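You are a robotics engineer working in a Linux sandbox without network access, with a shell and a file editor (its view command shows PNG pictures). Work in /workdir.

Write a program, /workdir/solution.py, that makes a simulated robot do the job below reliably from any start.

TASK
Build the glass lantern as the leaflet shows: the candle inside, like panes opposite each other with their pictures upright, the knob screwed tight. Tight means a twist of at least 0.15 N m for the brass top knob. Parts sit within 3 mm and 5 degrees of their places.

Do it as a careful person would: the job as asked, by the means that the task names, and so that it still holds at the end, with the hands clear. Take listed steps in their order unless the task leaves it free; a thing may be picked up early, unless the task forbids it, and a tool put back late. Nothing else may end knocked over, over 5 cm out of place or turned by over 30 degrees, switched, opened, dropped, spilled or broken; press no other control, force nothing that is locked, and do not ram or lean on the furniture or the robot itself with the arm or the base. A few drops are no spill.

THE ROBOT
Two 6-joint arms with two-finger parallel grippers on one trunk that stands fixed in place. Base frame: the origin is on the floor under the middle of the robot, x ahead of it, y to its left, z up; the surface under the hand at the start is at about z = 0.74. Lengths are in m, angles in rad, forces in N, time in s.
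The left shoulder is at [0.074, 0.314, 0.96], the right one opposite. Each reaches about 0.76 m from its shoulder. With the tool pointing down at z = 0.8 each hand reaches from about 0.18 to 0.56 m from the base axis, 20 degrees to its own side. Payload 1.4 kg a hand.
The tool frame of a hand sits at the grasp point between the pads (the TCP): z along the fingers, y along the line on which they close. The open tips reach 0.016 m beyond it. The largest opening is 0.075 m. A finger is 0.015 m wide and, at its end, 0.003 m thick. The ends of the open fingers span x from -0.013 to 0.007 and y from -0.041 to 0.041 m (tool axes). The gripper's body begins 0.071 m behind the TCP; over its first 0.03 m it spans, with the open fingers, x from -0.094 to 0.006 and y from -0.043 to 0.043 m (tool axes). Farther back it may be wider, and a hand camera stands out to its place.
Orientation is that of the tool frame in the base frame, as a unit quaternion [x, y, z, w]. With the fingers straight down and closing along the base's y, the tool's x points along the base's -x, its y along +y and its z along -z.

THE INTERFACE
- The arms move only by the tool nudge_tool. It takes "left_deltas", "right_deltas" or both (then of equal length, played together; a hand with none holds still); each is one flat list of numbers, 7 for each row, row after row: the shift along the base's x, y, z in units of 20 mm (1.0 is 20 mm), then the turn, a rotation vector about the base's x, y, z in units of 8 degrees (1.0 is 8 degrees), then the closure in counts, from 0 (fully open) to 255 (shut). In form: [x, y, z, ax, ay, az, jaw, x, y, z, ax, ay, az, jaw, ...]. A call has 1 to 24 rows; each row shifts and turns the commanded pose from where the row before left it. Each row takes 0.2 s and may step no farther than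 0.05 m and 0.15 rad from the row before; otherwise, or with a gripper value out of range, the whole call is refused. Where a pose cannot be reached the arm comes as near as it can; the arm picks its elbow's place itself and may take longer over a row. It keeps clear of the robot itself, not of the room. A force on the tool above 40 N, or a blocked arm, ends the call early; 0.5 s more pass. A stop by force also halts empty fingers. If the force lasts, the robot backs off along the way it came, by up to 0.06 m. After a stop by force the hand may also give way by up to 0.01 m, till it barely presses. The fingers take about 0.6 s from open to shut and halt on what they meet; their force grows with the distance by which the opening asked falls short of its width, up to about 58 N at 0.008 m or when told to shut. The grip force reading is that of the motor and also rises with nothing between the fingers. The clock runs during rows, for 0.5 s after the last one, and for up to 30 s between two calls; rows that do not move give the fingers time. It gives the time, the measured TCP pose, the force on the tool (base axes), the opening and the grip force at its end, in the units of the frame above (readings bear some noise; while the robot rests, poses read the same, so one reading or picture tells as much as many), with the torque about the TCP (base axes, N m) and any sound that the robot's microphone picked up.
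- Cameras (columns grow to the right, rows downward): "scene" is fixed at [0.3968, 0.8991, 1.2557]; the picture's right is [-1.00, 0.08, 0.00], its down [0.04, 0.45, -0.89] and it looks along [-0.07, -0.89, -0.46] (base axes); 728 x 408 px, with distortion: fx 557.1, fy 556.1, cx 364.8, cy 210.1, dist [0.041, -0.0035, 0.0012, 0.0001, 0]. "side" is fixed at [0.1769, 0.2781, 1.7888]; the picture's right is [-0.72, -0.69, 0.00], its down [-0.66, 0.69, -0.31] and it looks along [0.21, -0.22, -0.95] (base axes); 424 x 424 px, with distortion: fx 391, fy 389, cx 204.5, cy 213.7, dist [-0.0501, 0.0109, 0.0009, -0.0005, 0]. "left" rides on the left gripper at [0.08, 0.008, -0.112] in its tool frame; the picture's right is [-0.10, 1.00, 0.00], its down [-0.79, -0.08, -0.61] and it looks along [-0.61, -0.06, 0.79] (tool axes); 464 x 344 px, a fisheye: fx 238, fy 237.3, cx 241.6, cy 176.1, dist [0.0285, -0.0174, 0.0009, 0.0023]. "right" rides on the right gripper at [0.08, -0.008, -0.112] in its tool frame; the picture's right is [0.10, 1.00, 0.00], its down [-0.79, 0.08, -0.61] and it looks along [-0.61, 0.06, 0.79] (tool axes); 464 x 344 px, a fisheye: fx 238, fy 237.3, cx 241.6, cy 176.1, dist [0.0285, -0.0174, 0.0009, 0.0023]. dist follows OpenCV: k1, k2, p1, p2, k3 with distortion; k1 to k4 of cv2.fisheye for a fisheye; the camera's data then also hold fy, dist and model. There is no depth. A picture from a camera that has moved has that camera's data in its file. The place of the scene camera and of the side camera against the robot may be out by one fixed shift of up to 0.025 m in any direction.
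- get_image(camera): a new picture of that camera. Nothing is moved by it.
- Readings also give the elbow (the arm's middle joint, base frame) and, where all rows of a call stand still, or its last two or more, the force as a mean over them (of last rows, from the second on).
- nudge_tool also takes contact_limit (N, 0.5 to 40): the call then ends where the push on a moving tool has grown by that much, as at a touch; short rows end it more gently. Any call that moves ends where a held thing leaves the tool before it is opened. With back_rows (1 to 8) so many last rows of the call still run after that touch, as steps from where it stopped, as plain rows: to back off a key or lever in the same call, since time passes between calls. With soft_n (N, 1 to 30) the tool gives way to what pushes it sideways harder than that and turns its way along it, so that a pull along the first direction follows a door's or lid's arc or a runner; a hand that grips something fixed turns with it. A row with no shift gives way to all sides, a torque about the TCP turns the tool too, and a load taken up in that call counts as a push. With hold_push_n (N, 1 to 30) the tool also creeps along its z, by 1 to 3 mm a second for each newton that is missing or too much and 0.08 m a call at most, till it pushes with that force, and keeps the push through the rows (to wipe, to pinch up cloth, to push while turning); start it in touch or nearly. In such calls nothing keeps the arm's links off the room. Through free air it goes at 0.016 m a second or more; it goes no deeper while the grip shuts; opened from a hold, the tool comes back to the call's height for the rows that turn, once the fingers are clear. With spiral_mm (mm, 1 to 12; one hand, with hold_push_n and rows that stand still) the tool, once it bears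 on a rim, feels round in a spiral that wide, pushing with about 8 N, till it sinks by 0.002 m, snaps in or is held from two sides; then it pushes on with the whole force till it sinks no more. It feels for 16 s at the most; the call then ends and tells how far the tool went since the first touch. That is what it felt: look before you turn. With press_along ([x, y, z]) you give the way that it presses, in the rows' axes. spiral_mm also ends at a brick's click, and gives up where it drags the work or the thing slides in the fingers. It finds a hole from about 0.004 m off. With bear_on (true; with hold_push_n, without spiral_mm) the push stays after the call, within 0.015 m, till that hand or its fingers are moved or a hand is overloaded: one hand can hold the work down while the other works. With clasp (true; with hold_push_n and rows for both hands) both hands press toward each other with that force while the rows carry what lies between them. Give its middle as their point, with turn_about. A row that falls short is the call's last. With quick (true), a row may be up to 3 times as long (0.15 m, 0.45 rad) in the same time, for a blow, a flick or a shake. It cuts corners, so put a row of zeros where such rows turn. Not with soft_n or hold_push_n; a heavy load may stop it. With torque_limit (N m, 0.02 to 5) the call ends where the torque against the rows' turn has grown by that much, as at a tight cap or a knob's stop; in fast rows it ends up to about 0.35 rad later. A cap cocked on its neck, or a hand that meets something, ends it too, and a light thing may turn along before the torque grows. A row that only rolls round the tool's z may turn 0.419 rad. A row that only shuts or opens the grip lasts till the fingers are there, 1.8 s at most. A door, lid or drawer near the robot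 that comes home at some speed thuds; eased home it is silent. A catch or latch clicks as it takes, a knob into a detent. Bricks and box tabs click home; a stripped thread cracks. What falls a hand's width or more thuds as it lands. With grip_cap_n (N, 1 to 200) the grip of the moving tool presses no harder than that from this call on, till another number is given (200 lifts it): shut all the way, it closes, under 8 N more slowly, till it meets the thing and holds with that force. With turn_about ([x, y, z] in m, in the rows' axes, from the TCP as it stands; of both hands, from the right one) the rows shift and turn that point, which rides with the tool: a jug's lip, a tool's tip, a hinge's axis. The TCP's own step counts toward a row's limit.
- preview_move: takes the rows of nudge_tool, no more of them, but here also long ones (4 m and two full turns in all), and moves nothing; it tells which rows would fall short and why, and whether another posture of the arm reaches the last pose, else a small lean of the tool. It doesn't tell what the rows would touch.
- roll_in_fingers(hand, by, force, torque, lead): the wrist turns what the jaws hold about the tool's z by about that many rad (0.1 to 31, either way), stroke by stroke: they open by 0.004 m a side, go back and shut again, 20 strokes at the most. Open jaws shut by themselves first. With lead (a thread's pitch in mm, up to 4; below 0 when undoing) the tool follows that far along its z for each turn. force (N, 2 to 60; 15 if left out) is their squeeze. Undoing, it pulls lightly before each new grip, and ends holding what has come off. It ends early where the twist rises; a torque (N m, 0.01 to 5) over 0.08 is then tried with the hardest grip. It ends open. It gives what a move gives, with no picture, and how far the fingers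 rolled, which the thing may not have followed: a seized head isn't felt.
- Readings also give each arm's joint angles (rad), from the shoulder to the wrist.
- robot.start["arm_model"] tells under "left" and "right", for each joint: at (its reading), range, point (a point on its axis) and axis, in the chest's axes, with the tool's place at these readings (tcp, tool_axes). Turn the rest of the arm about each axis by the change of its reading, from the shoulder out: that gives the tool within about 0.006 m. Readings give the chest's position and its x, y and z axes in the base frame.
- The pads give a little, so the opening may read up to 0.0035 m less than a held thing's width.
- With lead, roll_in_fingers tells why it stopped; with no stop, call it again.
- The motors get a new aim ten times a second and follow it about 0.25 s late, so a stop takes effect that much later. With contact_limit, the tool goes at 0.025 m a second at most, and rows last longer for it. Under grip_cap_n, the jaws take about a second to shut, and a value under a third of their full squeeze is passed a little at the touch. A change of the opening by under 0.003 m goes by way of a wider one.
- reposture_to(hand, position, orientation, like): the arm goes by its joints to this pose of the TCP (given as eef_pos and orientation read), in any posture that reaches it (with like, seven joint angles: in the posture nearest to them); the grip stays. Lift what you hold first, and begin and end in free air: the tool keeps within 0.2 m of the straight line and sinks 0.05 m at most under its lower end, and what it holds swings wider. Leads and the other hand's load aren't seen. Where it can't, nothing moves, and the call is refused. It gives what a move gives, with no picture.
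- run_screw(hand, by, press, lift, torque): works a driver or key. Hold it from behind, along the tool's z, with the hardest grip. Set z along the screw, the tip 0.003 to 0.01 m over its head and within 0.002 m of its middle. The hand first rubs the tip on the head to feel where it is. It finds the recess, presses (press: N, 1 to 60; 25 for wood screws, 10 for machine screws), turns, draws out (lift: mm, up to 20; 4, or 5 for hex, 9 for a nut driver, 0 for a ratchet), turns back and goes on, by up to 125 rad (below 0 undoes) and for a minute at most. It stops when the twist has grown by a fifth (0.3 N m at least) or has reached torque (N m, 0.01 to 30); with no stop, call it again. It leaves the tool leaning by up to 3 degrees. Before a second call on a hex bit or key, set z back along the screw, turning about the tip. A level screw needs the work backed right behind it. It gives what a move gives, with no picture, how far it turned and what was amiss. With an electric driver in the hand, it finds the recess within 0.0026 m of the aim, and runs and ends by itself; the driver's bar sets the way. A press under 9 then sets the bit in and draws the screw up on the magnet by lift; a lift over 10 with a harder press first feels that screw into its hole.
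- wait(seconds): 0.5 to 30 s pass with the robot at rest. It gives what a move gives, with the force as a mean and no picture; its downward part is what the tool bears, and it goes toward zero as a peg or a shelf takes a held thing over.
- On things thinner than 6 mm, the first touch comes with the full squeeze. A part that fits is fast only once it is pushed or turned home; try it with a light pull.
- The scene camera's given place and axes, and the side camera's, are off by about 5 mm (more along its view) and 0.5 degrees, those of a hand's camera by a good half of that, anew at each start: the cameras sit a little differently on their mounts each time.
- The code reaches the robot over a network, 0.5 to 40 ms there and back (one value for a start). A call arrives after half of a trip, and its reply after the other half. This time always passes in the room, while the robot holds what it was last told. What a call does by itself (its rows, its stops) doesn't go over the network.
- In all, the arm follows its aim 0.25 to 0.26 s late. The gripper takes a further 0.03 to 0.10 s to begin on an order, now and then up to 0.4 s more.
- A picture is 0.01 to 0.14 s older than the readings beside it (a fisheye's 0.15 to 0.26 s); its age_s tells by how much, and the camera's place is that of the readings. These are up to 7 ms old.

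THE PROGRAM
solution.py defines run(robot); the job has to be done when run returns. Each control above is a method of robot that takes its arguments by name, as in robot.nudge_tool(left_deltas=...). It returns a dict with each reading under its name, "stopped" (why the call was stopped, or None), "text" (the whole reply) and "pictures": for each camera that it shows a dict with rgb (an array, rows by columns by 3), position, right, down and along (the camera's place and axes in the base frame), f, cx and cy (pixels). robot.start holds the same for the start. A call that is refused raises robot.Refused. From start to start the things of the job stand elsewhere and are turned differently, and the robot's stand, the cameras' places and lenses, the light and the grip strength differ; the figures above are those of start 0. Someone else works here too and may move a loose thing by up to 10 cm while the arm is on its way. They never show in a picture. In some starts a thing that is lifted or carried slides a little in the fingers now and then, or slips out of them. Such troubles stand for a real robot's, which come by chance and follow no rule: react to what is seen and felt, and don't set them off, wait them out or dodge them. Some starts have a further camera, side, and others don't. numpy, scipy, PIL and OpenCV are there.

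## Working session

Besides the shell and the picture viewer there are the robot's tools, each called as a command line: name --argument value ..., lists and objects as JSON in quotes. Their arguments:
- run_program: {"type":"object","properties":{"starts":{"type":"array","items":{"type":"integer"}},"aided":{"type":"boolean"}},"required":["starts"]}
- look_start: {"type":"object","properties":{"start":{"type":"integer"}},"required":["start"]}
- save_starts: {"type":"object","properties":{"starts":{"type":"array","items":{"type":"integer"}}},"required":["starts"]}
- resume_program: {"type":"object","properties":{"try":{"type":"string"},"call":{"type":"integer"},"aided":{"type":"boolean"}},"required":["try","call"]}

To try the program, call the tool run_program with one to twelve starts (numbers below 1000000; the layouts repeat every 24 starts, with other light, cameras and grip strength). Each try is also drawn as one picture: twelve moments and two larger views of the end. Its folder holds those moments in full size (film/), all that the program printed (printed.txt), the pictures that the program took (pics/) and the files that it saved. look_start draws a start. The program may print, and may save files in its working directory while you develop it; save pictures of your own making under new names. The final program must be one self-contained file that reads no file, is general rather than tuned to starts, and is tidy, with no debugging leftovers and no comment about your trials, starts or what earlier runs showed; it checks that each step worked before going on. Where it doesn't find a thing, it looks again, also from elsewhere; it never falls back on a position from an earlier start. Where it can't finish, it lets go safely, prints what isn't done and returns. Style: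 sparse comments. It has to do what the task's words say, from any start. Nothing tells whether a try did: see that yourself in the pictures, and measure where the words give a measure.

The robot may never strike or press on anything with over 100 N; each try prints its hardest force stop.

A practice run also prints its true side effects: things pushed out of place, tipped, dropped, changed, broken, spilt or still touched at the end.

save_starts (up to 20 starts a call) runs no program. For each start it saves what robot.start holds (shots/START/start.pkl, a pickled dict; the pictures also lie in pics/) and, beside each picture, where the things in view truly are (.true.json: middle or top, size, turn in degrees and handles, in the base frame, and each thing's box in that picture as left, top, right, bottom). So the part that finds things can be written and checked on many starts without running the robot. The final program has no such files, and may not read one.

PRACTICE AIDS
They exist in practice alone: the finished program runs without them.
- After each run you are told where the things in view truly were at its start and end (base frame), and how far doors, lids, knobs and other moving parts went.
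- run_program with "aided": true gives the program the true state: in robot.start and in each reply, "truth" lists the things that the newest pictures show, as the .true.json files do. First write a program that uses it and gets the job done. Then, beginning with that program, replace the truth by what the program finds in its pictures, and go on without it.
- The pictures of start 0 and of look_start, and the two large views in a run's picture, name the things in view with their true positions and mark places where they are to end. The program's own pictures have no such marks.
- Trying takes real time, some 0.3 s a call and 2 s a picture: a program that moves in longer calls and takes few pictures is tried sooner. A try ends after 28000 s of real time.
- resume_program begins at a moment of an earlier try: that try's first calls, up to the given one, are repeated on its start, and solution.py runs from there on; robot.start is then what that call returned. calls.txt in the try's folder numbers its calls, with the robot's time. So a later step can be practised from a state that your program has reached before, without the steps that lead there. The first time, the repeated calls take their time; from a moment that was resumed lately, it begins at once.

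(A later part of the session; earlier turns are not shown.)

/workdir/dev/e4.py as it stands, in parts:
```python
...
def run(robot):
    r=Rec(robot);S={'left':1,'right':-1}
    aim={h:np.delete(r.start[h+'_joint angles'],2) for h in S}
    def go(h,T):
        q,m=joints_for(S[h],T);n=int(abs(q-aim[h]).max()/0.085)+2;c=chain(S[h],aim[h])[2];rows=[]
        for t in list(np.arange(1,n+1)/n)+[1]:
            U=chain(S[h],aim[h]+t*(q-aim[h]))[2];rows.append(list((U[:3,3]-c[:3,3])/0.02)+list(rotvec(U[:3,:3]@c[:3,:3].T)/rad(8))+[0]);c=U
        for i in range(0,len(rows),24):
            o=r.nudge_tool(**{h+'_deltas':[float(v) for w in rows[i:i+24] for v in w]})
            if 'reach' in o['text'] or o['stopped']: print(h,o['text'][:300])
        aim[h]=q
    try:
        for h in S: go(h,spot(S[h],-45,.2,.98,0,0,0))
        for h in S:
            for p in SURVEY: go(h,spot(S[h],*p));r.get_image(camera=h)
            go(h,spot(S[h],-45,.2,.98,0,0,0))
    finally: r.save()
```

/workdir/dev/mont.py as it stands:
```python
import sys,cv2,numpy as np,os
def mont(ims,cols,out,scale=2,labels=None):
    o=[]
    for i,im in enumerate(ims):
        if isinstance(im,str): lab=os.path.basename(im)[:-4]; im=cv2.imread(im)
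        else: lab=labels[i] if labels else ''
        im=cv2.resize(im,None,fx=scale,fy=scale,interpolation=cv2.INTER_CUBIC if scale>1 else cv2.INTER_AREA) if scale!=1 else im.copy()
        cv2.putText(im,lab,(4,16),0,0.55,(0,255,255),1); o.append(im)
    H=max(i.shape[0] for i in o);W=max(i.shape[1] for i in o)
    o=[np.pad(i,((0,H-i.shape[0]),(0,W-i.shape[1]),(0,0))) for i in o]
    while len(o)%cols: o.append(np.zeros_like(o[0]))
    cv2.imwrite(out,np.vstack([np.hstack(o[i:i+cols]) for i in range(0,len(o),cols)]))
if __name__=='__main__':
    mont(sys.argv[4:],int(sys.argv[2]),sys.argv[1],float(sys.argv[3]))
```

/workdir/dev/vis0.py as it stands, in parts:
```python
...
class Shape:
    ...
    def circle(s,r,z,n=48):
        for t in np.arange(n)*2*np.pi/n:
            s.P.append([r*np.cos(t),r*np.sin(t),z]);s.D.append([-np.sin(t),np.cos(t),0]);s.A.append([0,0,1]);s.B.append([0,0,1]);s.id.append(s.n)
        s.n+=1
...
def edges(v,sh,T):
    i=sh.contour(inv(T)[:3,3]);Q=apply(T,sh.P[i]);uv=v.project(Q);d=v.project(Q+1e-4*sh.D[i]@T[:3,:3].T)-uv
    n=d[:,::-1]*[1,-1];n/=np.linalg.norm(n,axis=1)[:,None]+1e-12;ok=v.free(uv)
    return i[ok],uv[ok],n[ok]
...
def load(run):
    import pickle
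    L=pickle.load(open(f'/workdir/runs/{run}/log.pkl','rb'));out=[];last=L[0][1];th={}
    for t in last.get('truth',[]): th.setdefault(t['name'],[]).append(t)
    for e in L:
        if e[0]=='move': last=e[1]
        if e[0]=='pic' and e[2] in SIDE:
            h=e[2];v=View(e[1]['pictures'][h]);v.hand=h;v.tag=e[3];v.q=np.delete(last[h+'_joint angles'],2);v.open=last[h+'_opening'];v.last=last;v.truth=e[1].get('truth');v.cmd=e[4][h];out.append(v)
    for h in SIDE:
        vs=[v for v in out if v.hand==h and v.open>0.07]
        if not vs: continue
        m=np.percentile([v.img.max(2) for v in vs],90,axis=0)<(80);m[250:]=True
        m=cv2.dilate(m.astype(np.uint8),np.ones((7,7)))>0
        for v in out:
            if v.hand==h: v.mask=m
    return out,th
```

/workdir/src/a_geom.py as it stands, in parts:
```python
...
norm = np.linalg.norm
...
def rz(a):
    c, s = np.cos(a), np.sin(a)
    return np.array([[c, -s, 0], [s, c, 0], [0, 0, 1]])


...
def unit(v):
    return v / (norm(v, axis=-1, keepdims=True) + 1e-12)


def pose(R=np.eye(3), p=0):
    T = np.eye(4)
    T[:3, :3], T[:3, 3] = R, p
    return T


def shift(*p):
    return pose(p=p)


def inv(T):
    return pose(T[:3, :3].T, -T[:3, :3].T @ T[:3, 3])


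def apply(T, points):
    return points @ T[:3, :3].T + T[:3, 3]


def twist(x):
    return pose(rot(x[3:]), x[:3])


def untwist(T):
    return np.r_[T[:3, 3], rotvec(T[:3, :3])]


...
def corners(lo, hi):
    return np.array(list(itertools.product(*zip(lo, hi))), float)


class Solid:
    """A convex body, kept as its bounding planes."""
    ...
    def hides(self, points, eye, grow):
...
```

View /workdir/v/a.png

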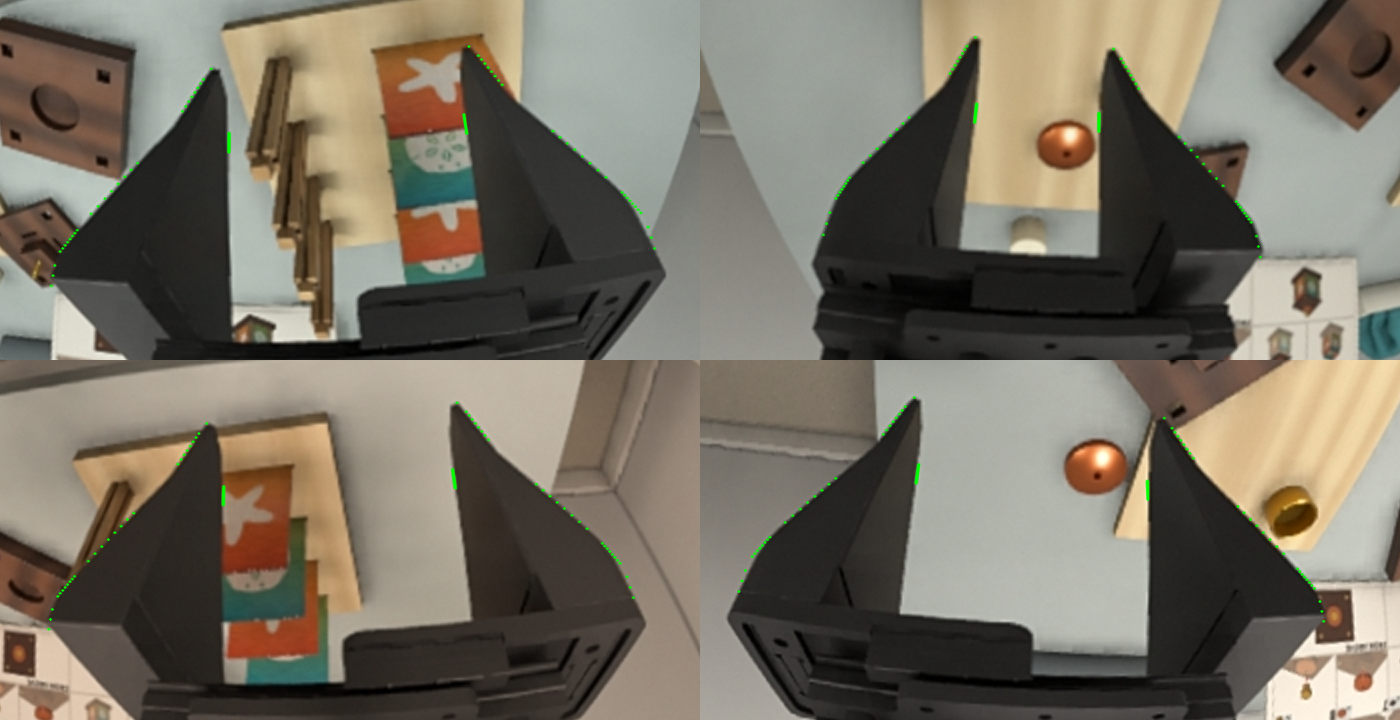

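```bash
cd /workdir/src && cat > b_shape.py <<'E'


# ---------------------------------------------------------------- shapes

class Shape:
    """Edges, skin and convex bodies of a part, with z along its upright axis."""

    def __init__(self, colour, folds):
        self.colour, self.folds = colour, folds
        self.edges, self.skin = np.zeros((0, 13)), np.zeros((0, 6))
        self.solids, self.cones = [], []

    def line(self, a, b, face, other=None, step=0.004, sharp=True):
        """An edge between two faces; one that is not sharp shows only as an outline."""
        a, b = np.array(a, float), np.array(b, float)
        count = max(2, round(norm(b - a) / step))
        trim = min(0.0015 / norm(b - a), 0.25)
        rest = np.r_[unit(b - a), face, face if other is None else other, sharp]
        self.edges = np.vstack([self.edges] + [np.r_[a + t * (b - a), rest] for t in np.linspace(trim, 1 - trim, count)])

    def box(self, lo, hi, step=0.004, drawn=True):
        lo, hi = np.array(lo, float), np.array(hi, float)
        self.solids.append(Solid(corners(lo, hi)))
        axes = np.eye(3)
        for i, j, k in ((0, 1, 2), (1, 2, 0), (2, 0, 1)):
            across = [np.linspace(lo[n], hi[n], 2 * max(2, int((hi[n] - lo[n]) / 0.008)) + 1)[1::2] for n in (j, k)]
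            for side, level in ((-1, lo[i]), (1, hi[i])):
                points = [np.r_[level * axes[i] + u * axes[j] + v * axes[k], side * axes[i]] for u, v in itertools.product(*across)]
                self.skin = np.vstack([self.skin, points])
            for a, b in itertools.product((-1, 1), repeat=2) if drawn else ():
                p = (hi if a > 0 else lo) * axes[j] + (hi if b > 0 else lo) * axes[k]
                self.line(p + lo * axes[i], p + hi * axes[i], a * axes[j], b * axes[k], step)

    def opening(self, x, y, z, a, b):
        rim = [(x - a, y - b, z), (x + a, y - b, z), (x + a, y + b, z), (x - a, y + b, z)]
        for i in range(4):
            self.line(rim[i - 1], rim[i], Z, step=0.003)

    def ring(self, r, z, below=(0, 1), above=(0, 1), sharp=True):
        count = int(np.clip(2 * np.pi * r / 0.003, 12, 48))
        rows = [np.r_[R @ [r, 0, z], R @ Y, R @ [below[0], 0, below[1]], R @ [above[0], 0, above[1]], sharp]
                for R in map(rz, np.arange(count) * 2 * np.pi / count)]
        self.edges = np.vstack([self.edges, rows])

    def lathe(self, profile, sharp):
        """A convex turned body from (radius, height) pairs; sharp lists the pairs that are creases."""
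        profile = np.array(profile, float)
        along = unit(np.diff(profile, axis=0))
        faces = np.vstack([[0, -1], along[:, ::-1] * [1, -1], [0, 1]])
        spokes = [rz(a) for a in np.arange(16) * np.pi / 8]
        self.solids.append(Solid([R @ [r, 0, z] for r, z in profile for R in spokes]))
        for i, (r, z) in enumerate(profile):
            self.ring(r, z, faces[i], faces[i + 1], i in sharp)
        self.cones += [(a, b, n) for a, b, n in zip(profile, profile[1:], faces[1:]) if norm(b - a) > 0.004]
        closed = np.vstack([[0, profile[0, 1]], profile, [0, profile[-1, 1]]])
        for a, b, n in zip(closed, closed[1:], faces):
            count = max(1, round(norm(b - a) / 0.007))
            for r, z in a + np.outer(np.arange(count) + 0.5, b - a) / count:
                self.skin = np.vstack([self.skin] + [np.r_[R @ [r, 0, z], R @ [n[0], 0, n[1]]] for R in spokes])

    def unhidden(self, points, eye):
        return ~np.any([solid.hides(points, eye, -3e-4) for solid in self.solids] + [np.zeros(len(points))], axis=0)

    def contour(self, eye):
        """Points and directions of the edges that show from the eye."""
        sight = unit(eye - self.edges[:, :3])
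        facing = np.c_[(sight * self.edges[:, 6:9]).sum(1), (sight * self.edges[:, 9:12]).sum(1)]
        rows = [self.edges[(facing.max(1) > 0.03) & ((self.edges[:, 12] > 0) | (facing.min(1) < 0.03)), :6]]
        for a, b, n in self.cones:
            cosine = (n[0] * a[0] - n[1] * (eye[2] - a[1])) / (n[0] * np.hypot(*eye[:2]) + 1e-12)
            for side in (-1, 1) if abs(cosine) < 0.97 else ():
                R = rz(np.arctan2(eye[1], eye[0]) + side * np.arccos(cosine))
                start, span = R @ [a[0], 0, a[1]], R @ [b[0] - a[0], 0, b[1] - a[1]]
                count = round(norm(span) / 0.0025)
                rows += [np.r_[start + span * (k + 0.5) / count, unit(span)] for k in range(count)]
        rows = np.vstack(rows)
        rows = rows[self.unhidden(rows[:, :3], eye)]
        return rows[:, :3], rows[:, 3:]

    def surface(self, eye):
        points = self.skin[(unit(eye - self.skin[:, :3]) * self.skin[:, 3:]).sum(1) > 0.3, :3]
        points = points[::len(points) // 250 + 1]
        return points[self.unhidden(points, eye)]

    @property
    def hull(self):
        return np.vstack([solid.points for solid in self.solids])


def plinth_shape(foot=0.0016, half=0.07, hole=0.0068, recess=0.0268):
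    shape = Shape('dark', 4)
    shape.box((-half, -half, foot), (half, half, 0.026))
    shape.ring(recess, 0.026)
    for x, y in itertools.product((-0.05, 0.05), repeat=2):
        shape.opening(x, y, 0.026, hole, hole)
    return shape


def roof_shape(half=0.067, top=0.012, hole=0.0068, block=0.018, crown=0.032, stud=0.003, tip=0.058, at=0.03, long=0.014, wide=0.003):
    shape = Shape('dark', 4)
    shape.box((-half, -half, 0), (half, half, top))
    shape.box((-block, -block, top), (block, block, crown), step=0.003)
    for x, y in itertools.product((-0.05, 0.05), repeat=2):
        shape.opening(x, y, top, hole, hole)
    for side in (-at, at):
        shape.opening(side, 0, top, wide, long)
        shape.opening(0, side, top, long, wide)
    shape.lathe([(stud, crown), (stud, tip)], sharp=[1])
    return shape


def post_shape():
    shape = Shape('wood', 4)
    half, groove, tenon = 0.0089, 0.0023, 0.0057
    shape.box((-half, -half, 0), (half, half, 0.12), drawn=False)
    for R in map(rz, np.arange(4) * np.pi / 2):
        shape.line(R @ [half, half, 0], R @ [half, half, 0.12], R @ X, R @ Y, step=0.006)
        for side in (-1, 1):
            shape.line(R @ [half, side * groove, 0], R @ [half, side * groove, 0.12], R @ X, step=0.006)
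            for z, end in ((0, -Z), (0.12, Z)):
                shape.line(R @ [half, side * groove, z], R @ [half, side * half, z], R @ X, end, step=0.002)
        for z, end in ((-0.0107, -Z), (0.1307, Z)):
            shape.line(R @ [tenon, -0.005, z], R @ [tenon, 0.005, z], R @ X, end, step=0.002, sharp=False)
    shape.box((-tenon, -tenon, -0.0107), (tenon, tenon, 0.1307), drawn=False)
    return shape


def pane_shape(colour, half=0.044, height=0.118, thick=0.0015):
    shape = Shape(colour, 2)
    shape.box((-half, -thick, 0), (half, thick, height))
    return shape


def board_shape(height, half_x=0.135, half_y=0.12):
    shape = Shape('board', 2)
    shape.box((-half_x, -half_y, 0.001), (half_x, half_y, height), step=0.006)
    return shape


def cup_shape(r=0.026, height=0.024, bore=0.0235):
    shape = Shape('brass', 24)
    shape.lathe([(r, 0), (r, height)], sharp=[0, 1])
    shape.ring(bore, height)
    return shape


def candle_shape(r=0.02, height=0.031):
    shape = Shape('wax', 24)
    shape.lathe([(r, 0), (r, height)], sharp=[0, 1])
    return shape


def cowl_shape(r=0.028, rim=0.007, flat=0.008, height=0.016, bore=0.0038):
    shape = Shape('copper', 24)
    shape.lathe([(r, 0), (r, rim), (flat, height)], sharp=[0, 1])
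    shape.ring(bore, height)
    return shape


def knob_shape(neck=0.008, chin=0.012, r=0.014, brow=0.023, dome=0.009, height=0.0275):
    shape = Shape('brass', 24)
    shape.lathe([(neck, 0), (neck, chin)], sharp=[0])
    shape.lathe([(r, chin), (r, brow), (dome, height)], sharp=[0])
    return shape
E
cat > c_view.py <<'E'


# ---------------------------------------------------------------- pictures

class View:
    """A hand camera's picture, with the camera's pose in the base frame."""

    def __init__(self, picture):
        self.rgb = picture['rgb']
        self.focal, self.centre = np.array([picture['f'], picture['fy']]), np.array([picture['cx'], picture['cy']])
        self.dist = np.r_[np.array(picture['dist'])[::-1], 1]
        self.light = cv2.GaussianBlur(((self.rgb / 128) ** 2.1 * 128).astype(np.float32), (0, 0), 0.6)
        self.pose, self.blockers = np.eye(4), []

    @property
    def eye(self):
        return self.pose[:3, 3]

    def project(self, points):
        p = (points - self.eye) @ self.pose[:3, :3]
        r = np.hypot(p[..., 0], p[..., 1]) + 1e-12
        angle = np.arctan2(r, p[..., 2])
        bent = angle * np.polyval(self.dist, np.minimum(angle ** 2, 2.0))
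        return p[..., :2] * (bent / r)[..., None] * self.focal + self.centre

    def sees(self, points, others=()):
        """Which points lie in the picture and are hidden neither by the hand nor by the other things."""
        size = np.array(self.rgb.shape[1::-1])
        off = self.project(points) - size / 2
        seen = (abs(off) < size / 2 - 4).all(1) & (norm(off, axis=1) < 245)
        for solids, T, grow in self.blockers + [(thing.shape.solids, thing.pose, 5e-4) for thing in others]:
            local, eye = apply(inv(T), points[seen]), apply(inv(T), self.eye)
            seen[seen] = ~np.any([solid.hides(local, eye, grow) for solid in solids], axis=0)
        return seen

    @staticmethod
    def sample(image, uv, mode=cv2.INTER_LINEAR):
        uv = uv.astype(np.float32)
        return cv2.remap(image, uv[..., 0], uv[..., 1], mode, borderMode=cv2.BORDER_REPLICATE)

    def edge_near(self, uv, normals, reach):
        """Offset along each normal to the most likely edge, and how much that edge counts."""
        steps = np.arange(-int(reach) - 3, int(reach) + 3.01, 0.5)
        line = uv[:, None] + steps[None, :, None] * normals[:, None]
        along = normals[:, None, ::-1] * [1, -1]
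        profile = sum(self.sample(self.light, line + a * along, cv2.INTER_CUBIC) for a in (-1, 0, 1)) / 3
        slope = norm(profile[:, 2:] - profile[:, :-2], axis=2)
        before, here, after = slope[:, :-2], slope[:, 1:-1], slope[:, 2:]
        offset = steps[2:-2] + 0.25 * (before - after) / np.minimum(before - 2 * here + after, -1e-6)
        strength = here / np.sqrt(profile[:, 2:-2].mean(2).clip(0) + 25)
        strength *= (here > before) & (here >= after) & (strength > 0.25)
        best = np.arange(len(uv)), (np.minimum(strength, 1.5) * np.exp(-0.5 * (offset / reach) ** 2)).argmax(1)
        return np.where(strength[best] > 0, offset[best], 0), np.minimum(strength[best], 1)

    def edge_terms(self, shape, T, reach, others=()):
        """Edge offsets in pixels, their weights and their slopes against a twist of T."""
        points, directions = shape.contour(apply(inv(T), self.eye))
        seen = self.sees(apply(T, points), others)
        points, directions = points[seen], directions[seen]
        if len(points) < 12:
            return np.zeros(0), np.zeros(0), np.zeros((0, 6))
        uv = self.project(apply(T, points))
        slopes = np.stack([self.project(apply(T, points + 1e-5 * axis)) - uv for axis in np.eye(3)], 2) / 1e-5
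        normals = unit(np.einsum('nij,nj->ni', slopes, directions)[:, ::-1] * [1, -1])
        slopes = np.einsum('ni,nij->nj', normals, slopes)
        return *self.edge_near(uv, normals, reach), np.c_[slopes, np.cross(points, slopes)]


class Fit:
    """A shape's pose fitted to the edges in some views, held to a start pose within the given spread."""

    def __init__(self, views, shape, start, spread, reach=4, others=(), seed=None):
        prior = np.diag(1 / np.array(spread) ** 2)
        self.pose = start if seed is None else seed
        self.info, self.match, self.count = np.zeros((6, 6)), 0.0, 0
        for width in [w for w in (8, 6, 5, 4, 3, 2.5, 2, 1.5, 1, 1) if w <= reach]:
            terms = [view.edge_terms(shape, self.pose, width, others) for view in views]
            offset, weight, J = (np.concatenate(part) for part in zip(*terms))
            if weight.sum() < 5:
                self.match = 0.0
                return
            weight = weight * min(1, 80 / weight.sum()) / 0.4 ** 2
            away, step = untwist(inv(start) @ self.pose), np.zeros(6)
            for _ in range(3):
                trust = weight / (1 + ((offset - J @ step) / (0.45 * width)) ** 2)
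                self.info = J.T @ (J * trust[:, None])
                step = np.linalg.solve(self.info + prior, J.T @ (trust * offset) - prior @ away)
            self.pose = self.pose @ twist(step)
            self.match = np.mean((weight > 0) * np.exp(-0.5 * ((offset - J @ step) / 0.7) ** 2))
            self.count = len(offset)
        self.spread = np.sqrt(np.diag(np.linalg.inv(self.info + prior)))
E
cat > /workdir/dev/lib.py <<'E'
import sys,glob,pickle,time
sys.path.insert(0,'/workdir/dev')
from mont import mont
for f in sorted(glob.glob('/workdir/src/*.py')): exec(compile(open(f).read(),f,'exec'))
np.set_printoptions(precision=2,suppress=True,linewidth=200)
def draw(v,items,z=2,box=None):
    im=cv2.resize(v.rgb[...,::-1],None,fx=z,fy=z,interpolation=cv2.INTER_CUBIC);allp=[np.zeros((0,2))]
    for it in items:
        sh,T=it[:2];col=it[2] if len(it)>2 else (0,255,0)
        P=apply(T,sh.contour(apply(inv(T),v.eye))[0]);uv=v.project(P[v.sees(P,it[3] if len(it)>3 else ())]);allp.append(uv)
        for p in (uv+0.5)*z-0.5: cv2.circle(im,(int(p[0]*16),int(p[1]*16)),10,col,-1,cv2.LINE_AA,4)
    if box:
        allp=np.vstack(allp);c=(allp.mean(0)*z).astype(int) if len(allp) else np.array([box,box]);x=np.clip(c[0]-box//2,0,im.shape[1]-box);y=np.clip(c[1]-box//2,0,im.shape[0]-box);im=im[y:y+box,x:x+box]
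    return im
def pics(run):
    """(hand, picture, opening, truth, tag) of a run, old or new log format"""
    L=pickle.load(open(f'/workdir/runs/{run}/log.pkl','rb'));out=[]
    if len(L[0])==2:
        last=L[0][1]
        for e in L:
            if e[0]=='move': last=e[1]
            if e[0]=='pic' and e[2] in('left','right'): out.append((e[2],e[1]['pictures'][e[2]],last[e[2]+'_opening'],e[1].get('truth'),e[3]))
        return out,L[0][1]
    last=L[0][2]
    for n,k,r in L:
        if 'left_opening' in r: last=r
        if n=='get_image' and k['camera'] in('left','right'): h=k['camera'];out.append((h,r['pictures'][h],last[h+'_opening'],r.get('truth'),''))
    return out,L[0][2]
def pfit(vs,Ts,make,p,sched=(3,2,2,1.5,1,1,1),prior=0.003,spread=(.01,)*3+(.1,)*3,T0=None):
    """shape parameters, with one pose for each group of views"""
    p=np.array(p,float);p0=p.copy();n=len(p);T0=T0 or list(Ts);L=np.diag(1/np.array(spread)**2)
    for sg in sched:
        sh=make(*p);sh2=[make(*(p+2e-6*e)) for e in np.eye(n)]
        A=np.eye(n)/np.array(prior)**2;B=-A@(p-p0);keep=[];rms=[]
        for g,T,S in zip(vs,Ts,T0):
            H=np.zeros((n+6,n+6));b=np.zeros(n+6);H[n:,n:]=L;b[n:]=-L@untwist(inv(S)@T)
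            for v in g:
                eye=apply(inv(T),v.eye);P=sh.contour(eye)[0];P2=[s.contour(eye)[0] for s in sh2]
                if any(len(x)!=len(P) for x in P2): continue
                ok=v.sees(apply(T,P));r,w,J=v.edge_terms(sh,T,sg)
                if not len(r): continue
                w=w/(1+(r/0.5/sg)**2)/0.5**2;J=np.c_[np.array([((x-P)[ok]*J[:,:3]).sum(1)/2e-6 for x in P2]).T,J]
                H+=J.T@(J*w[:,None]);b+=J.T@(w*r);rms.append(np.median(abs(r)))
            K=np.linalg.inv(H[n:,n:]);A+=H[:n,:n]-H[:n,n:]@K@H[n:,:n];B+=b[:n]-H[:n,n:]@K@b[n:];keep.append((K,H[n:,:n],b[n:]))
        x=np.linalg.solve(A,B);p=p+x
        for j,(K,C,b) in enumerate(keep): Ts[j]=Ts[j]@twist(K@(b-C@x))
    print('p',p*1e3,'\nsd',np.sqrt(np.diag(np.linalg.inv(A)))*1e3,'med',np.median(rms),np.max(rms),len(rms));return p,Ts
E
cat > /tmp/f.py <<'E'
exec(open('/workdir/dev/lib.py').read())
def nominal(s):
    R=np.array([[-0.0975*s,-0.7875,-0.6086],[0.9952,-0.0774*s,-0.0593*s],[0,-0.6116,0.7912]]);U,_,V=np.linalg.svd(R);return pose(U@V,[0.08,0.0076*s,-0.1122])
groups=[];ops=[]
for run in [f'006_start{s}' for s in range(24,36)]+[f'004_start{s}' for s in (14,23,11,9)]:
    P,st=pics(run)
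    for h,s in (('left',1),('right',-1)):
        g=[]
        for hh,p,op,_,tag in P:
            if hh==h and op>0.03 and (run[2]=='6' or tag=='jaw'): v=View(p);v.pose=nominal(s);v.op=op;g.append(v)
        groups.append(g[:5])
for k in range(24):
    st=pickle.load(open(f'/workdir/shots/{k}/start.pkl','rb'))
    for h,s in (('left',1),('right',-1)):
        v=View(st['pictures'][h]);v.pose=nominal(s);v.op=st[h+'_opening'];groups.append([v])
def fingers(op,p):
    x0,y0,y1,y2,y3,y4,y5,f0,f1,tip,z1,z4=p;sh=Shape('',1)
    for s in (-1,1):
        N=lambda x,y,z:(x,s*(op/2+y),z)
        for a,b,k in ((N(x0,y0,.011),N(x0,y1,z1+.002),8),(N(x0,y2,-.023),N(x0,y3,-.045),8),(N(x0,y4,z4),N(x0,y5,-.064),4),(N(f0,0,.008),N(f1,0,-.03),14),(N(x0,0.0008,tip),N(x0,0.0022,tip),2)):
            sh.line(a,b,X,step=norm(np.subtract(a,b))/k)
    return sh
p=np.array([.0062,.003,.007,.0123,.021,.0226,.0238,-.013,-.041,.0135,-.0095,-.053]);p0=p.copy();pr=np.array([.001,.002,.002,.002,.002,.002,.002,.003,.003,.002,1e-6,1e-6])
sp=np.array([.002,.002,.0025,1e-5,1e-5,1e-5]);Ts=[]
for g in groups:
    v=g[0];sh=fingers(v.op,p);fs=[Fit([v],sh,np.eye(4),sp,6,seed=shift(a,b,0)) for a in (-.003,0,.003) for b in (-.002,.002)];Ts.append(max(fs,key=lambda f:f.match).pose)
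n=len(p);L=np.diag(1/sp**2)
for sg in (3,2,2,1.5,1,1):
    A=np.diag(1/pr**2);B=-A@(p-p0);keep=[];rms=[];cache={}
    for g,T in zip(groups,Ts):
        H=np.zeros((n+6,n+6));b=np.zeros(n+6);H[n:,n:]=L;b[n:]=-L@untwist(T)
        for v in g:
            if v.op not in cache: cache[v.op]=fingers(v.op,p),[fingers(v.op,p+1e-6*e).edges[:,:3] for e in np.eye(n)]
            sh,P2=cache[v.op];r,w,J=v.edge_terms(sh,T,sg);w=w/(1+(r/0.5/sg)**2)/0.7**2/len(g);J=np.c_[np.array([((x-sh.edges[:,:3])*J[:,:3]).sum(1)/1e-6 for x in P2]).T,J]
            H+=J.T@(J*w[:,None]);b+=J.T@(w*r);rms.append(np.median(abs(r)))
        K=np.linalg.inv(H[n:,n:]);A+=H[:n,:n]-H[:n,n:]@K@H[n:,:n];B+=b[:n]-H[:n,n:]@K@b[n:];keep.append((K,H[n:,:n],b[n:]))
    x=np.linalg.solve(A,B);p=p+x
    for j,(K,C,b) in enumerate(keep): Ts[j]=Ts[j]@twist(K@(b-C@x))
print(p*1e3,np.median(rms),np.percentile(rms,[90,99]));t=np.array([T[:3,3] for T in Ts])*1e3
print(t[::2].mean(0),t[::2].std(0),t[1::2].mean(0),t[1::2].std(0),abs(t).max(0),np.sqrt(np.diag(keep[0][0]))[:3]*1e3)
print(np.linalg.eigh(np.cov(t.T)))
mont([draw(groups[i][j],[(fingers(groups[i][j].op,p),Ts[i])])[240:600,150:850] for i,j in ((2,0),(27,2),(20,0),(39,0))],2,'/workdir/v/a.png',1)
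E
cd /workdir; time python /tmp/f.py
```

```text
[  7.46   2.48   5.7   10.7   19.84  22.48  22.28 -13.08 -37.94  12.85  -9.5  -53.  ] 0.1655709333717823 [0.26 0.4 ]
[-0.32 -0.4  -0.44] [2.56 1.7  2.79] [ 0.48 -0.02  0.32] [2.29 1.68 2.67] [7.76 4.46 7.04] [0.14 0.07 0.36]
EighResult(eigenvalues=array([ 2.85,  3.33, 10.58]), eigenvectors=array([[-0.31, -0.72, -0.63],
       [ 0.94, -0.35, -0.06],
       [-0.17, -0.61,  0.78]]))
real	0m6.466s
user	0m5.890s
sys	0m0.695s
```

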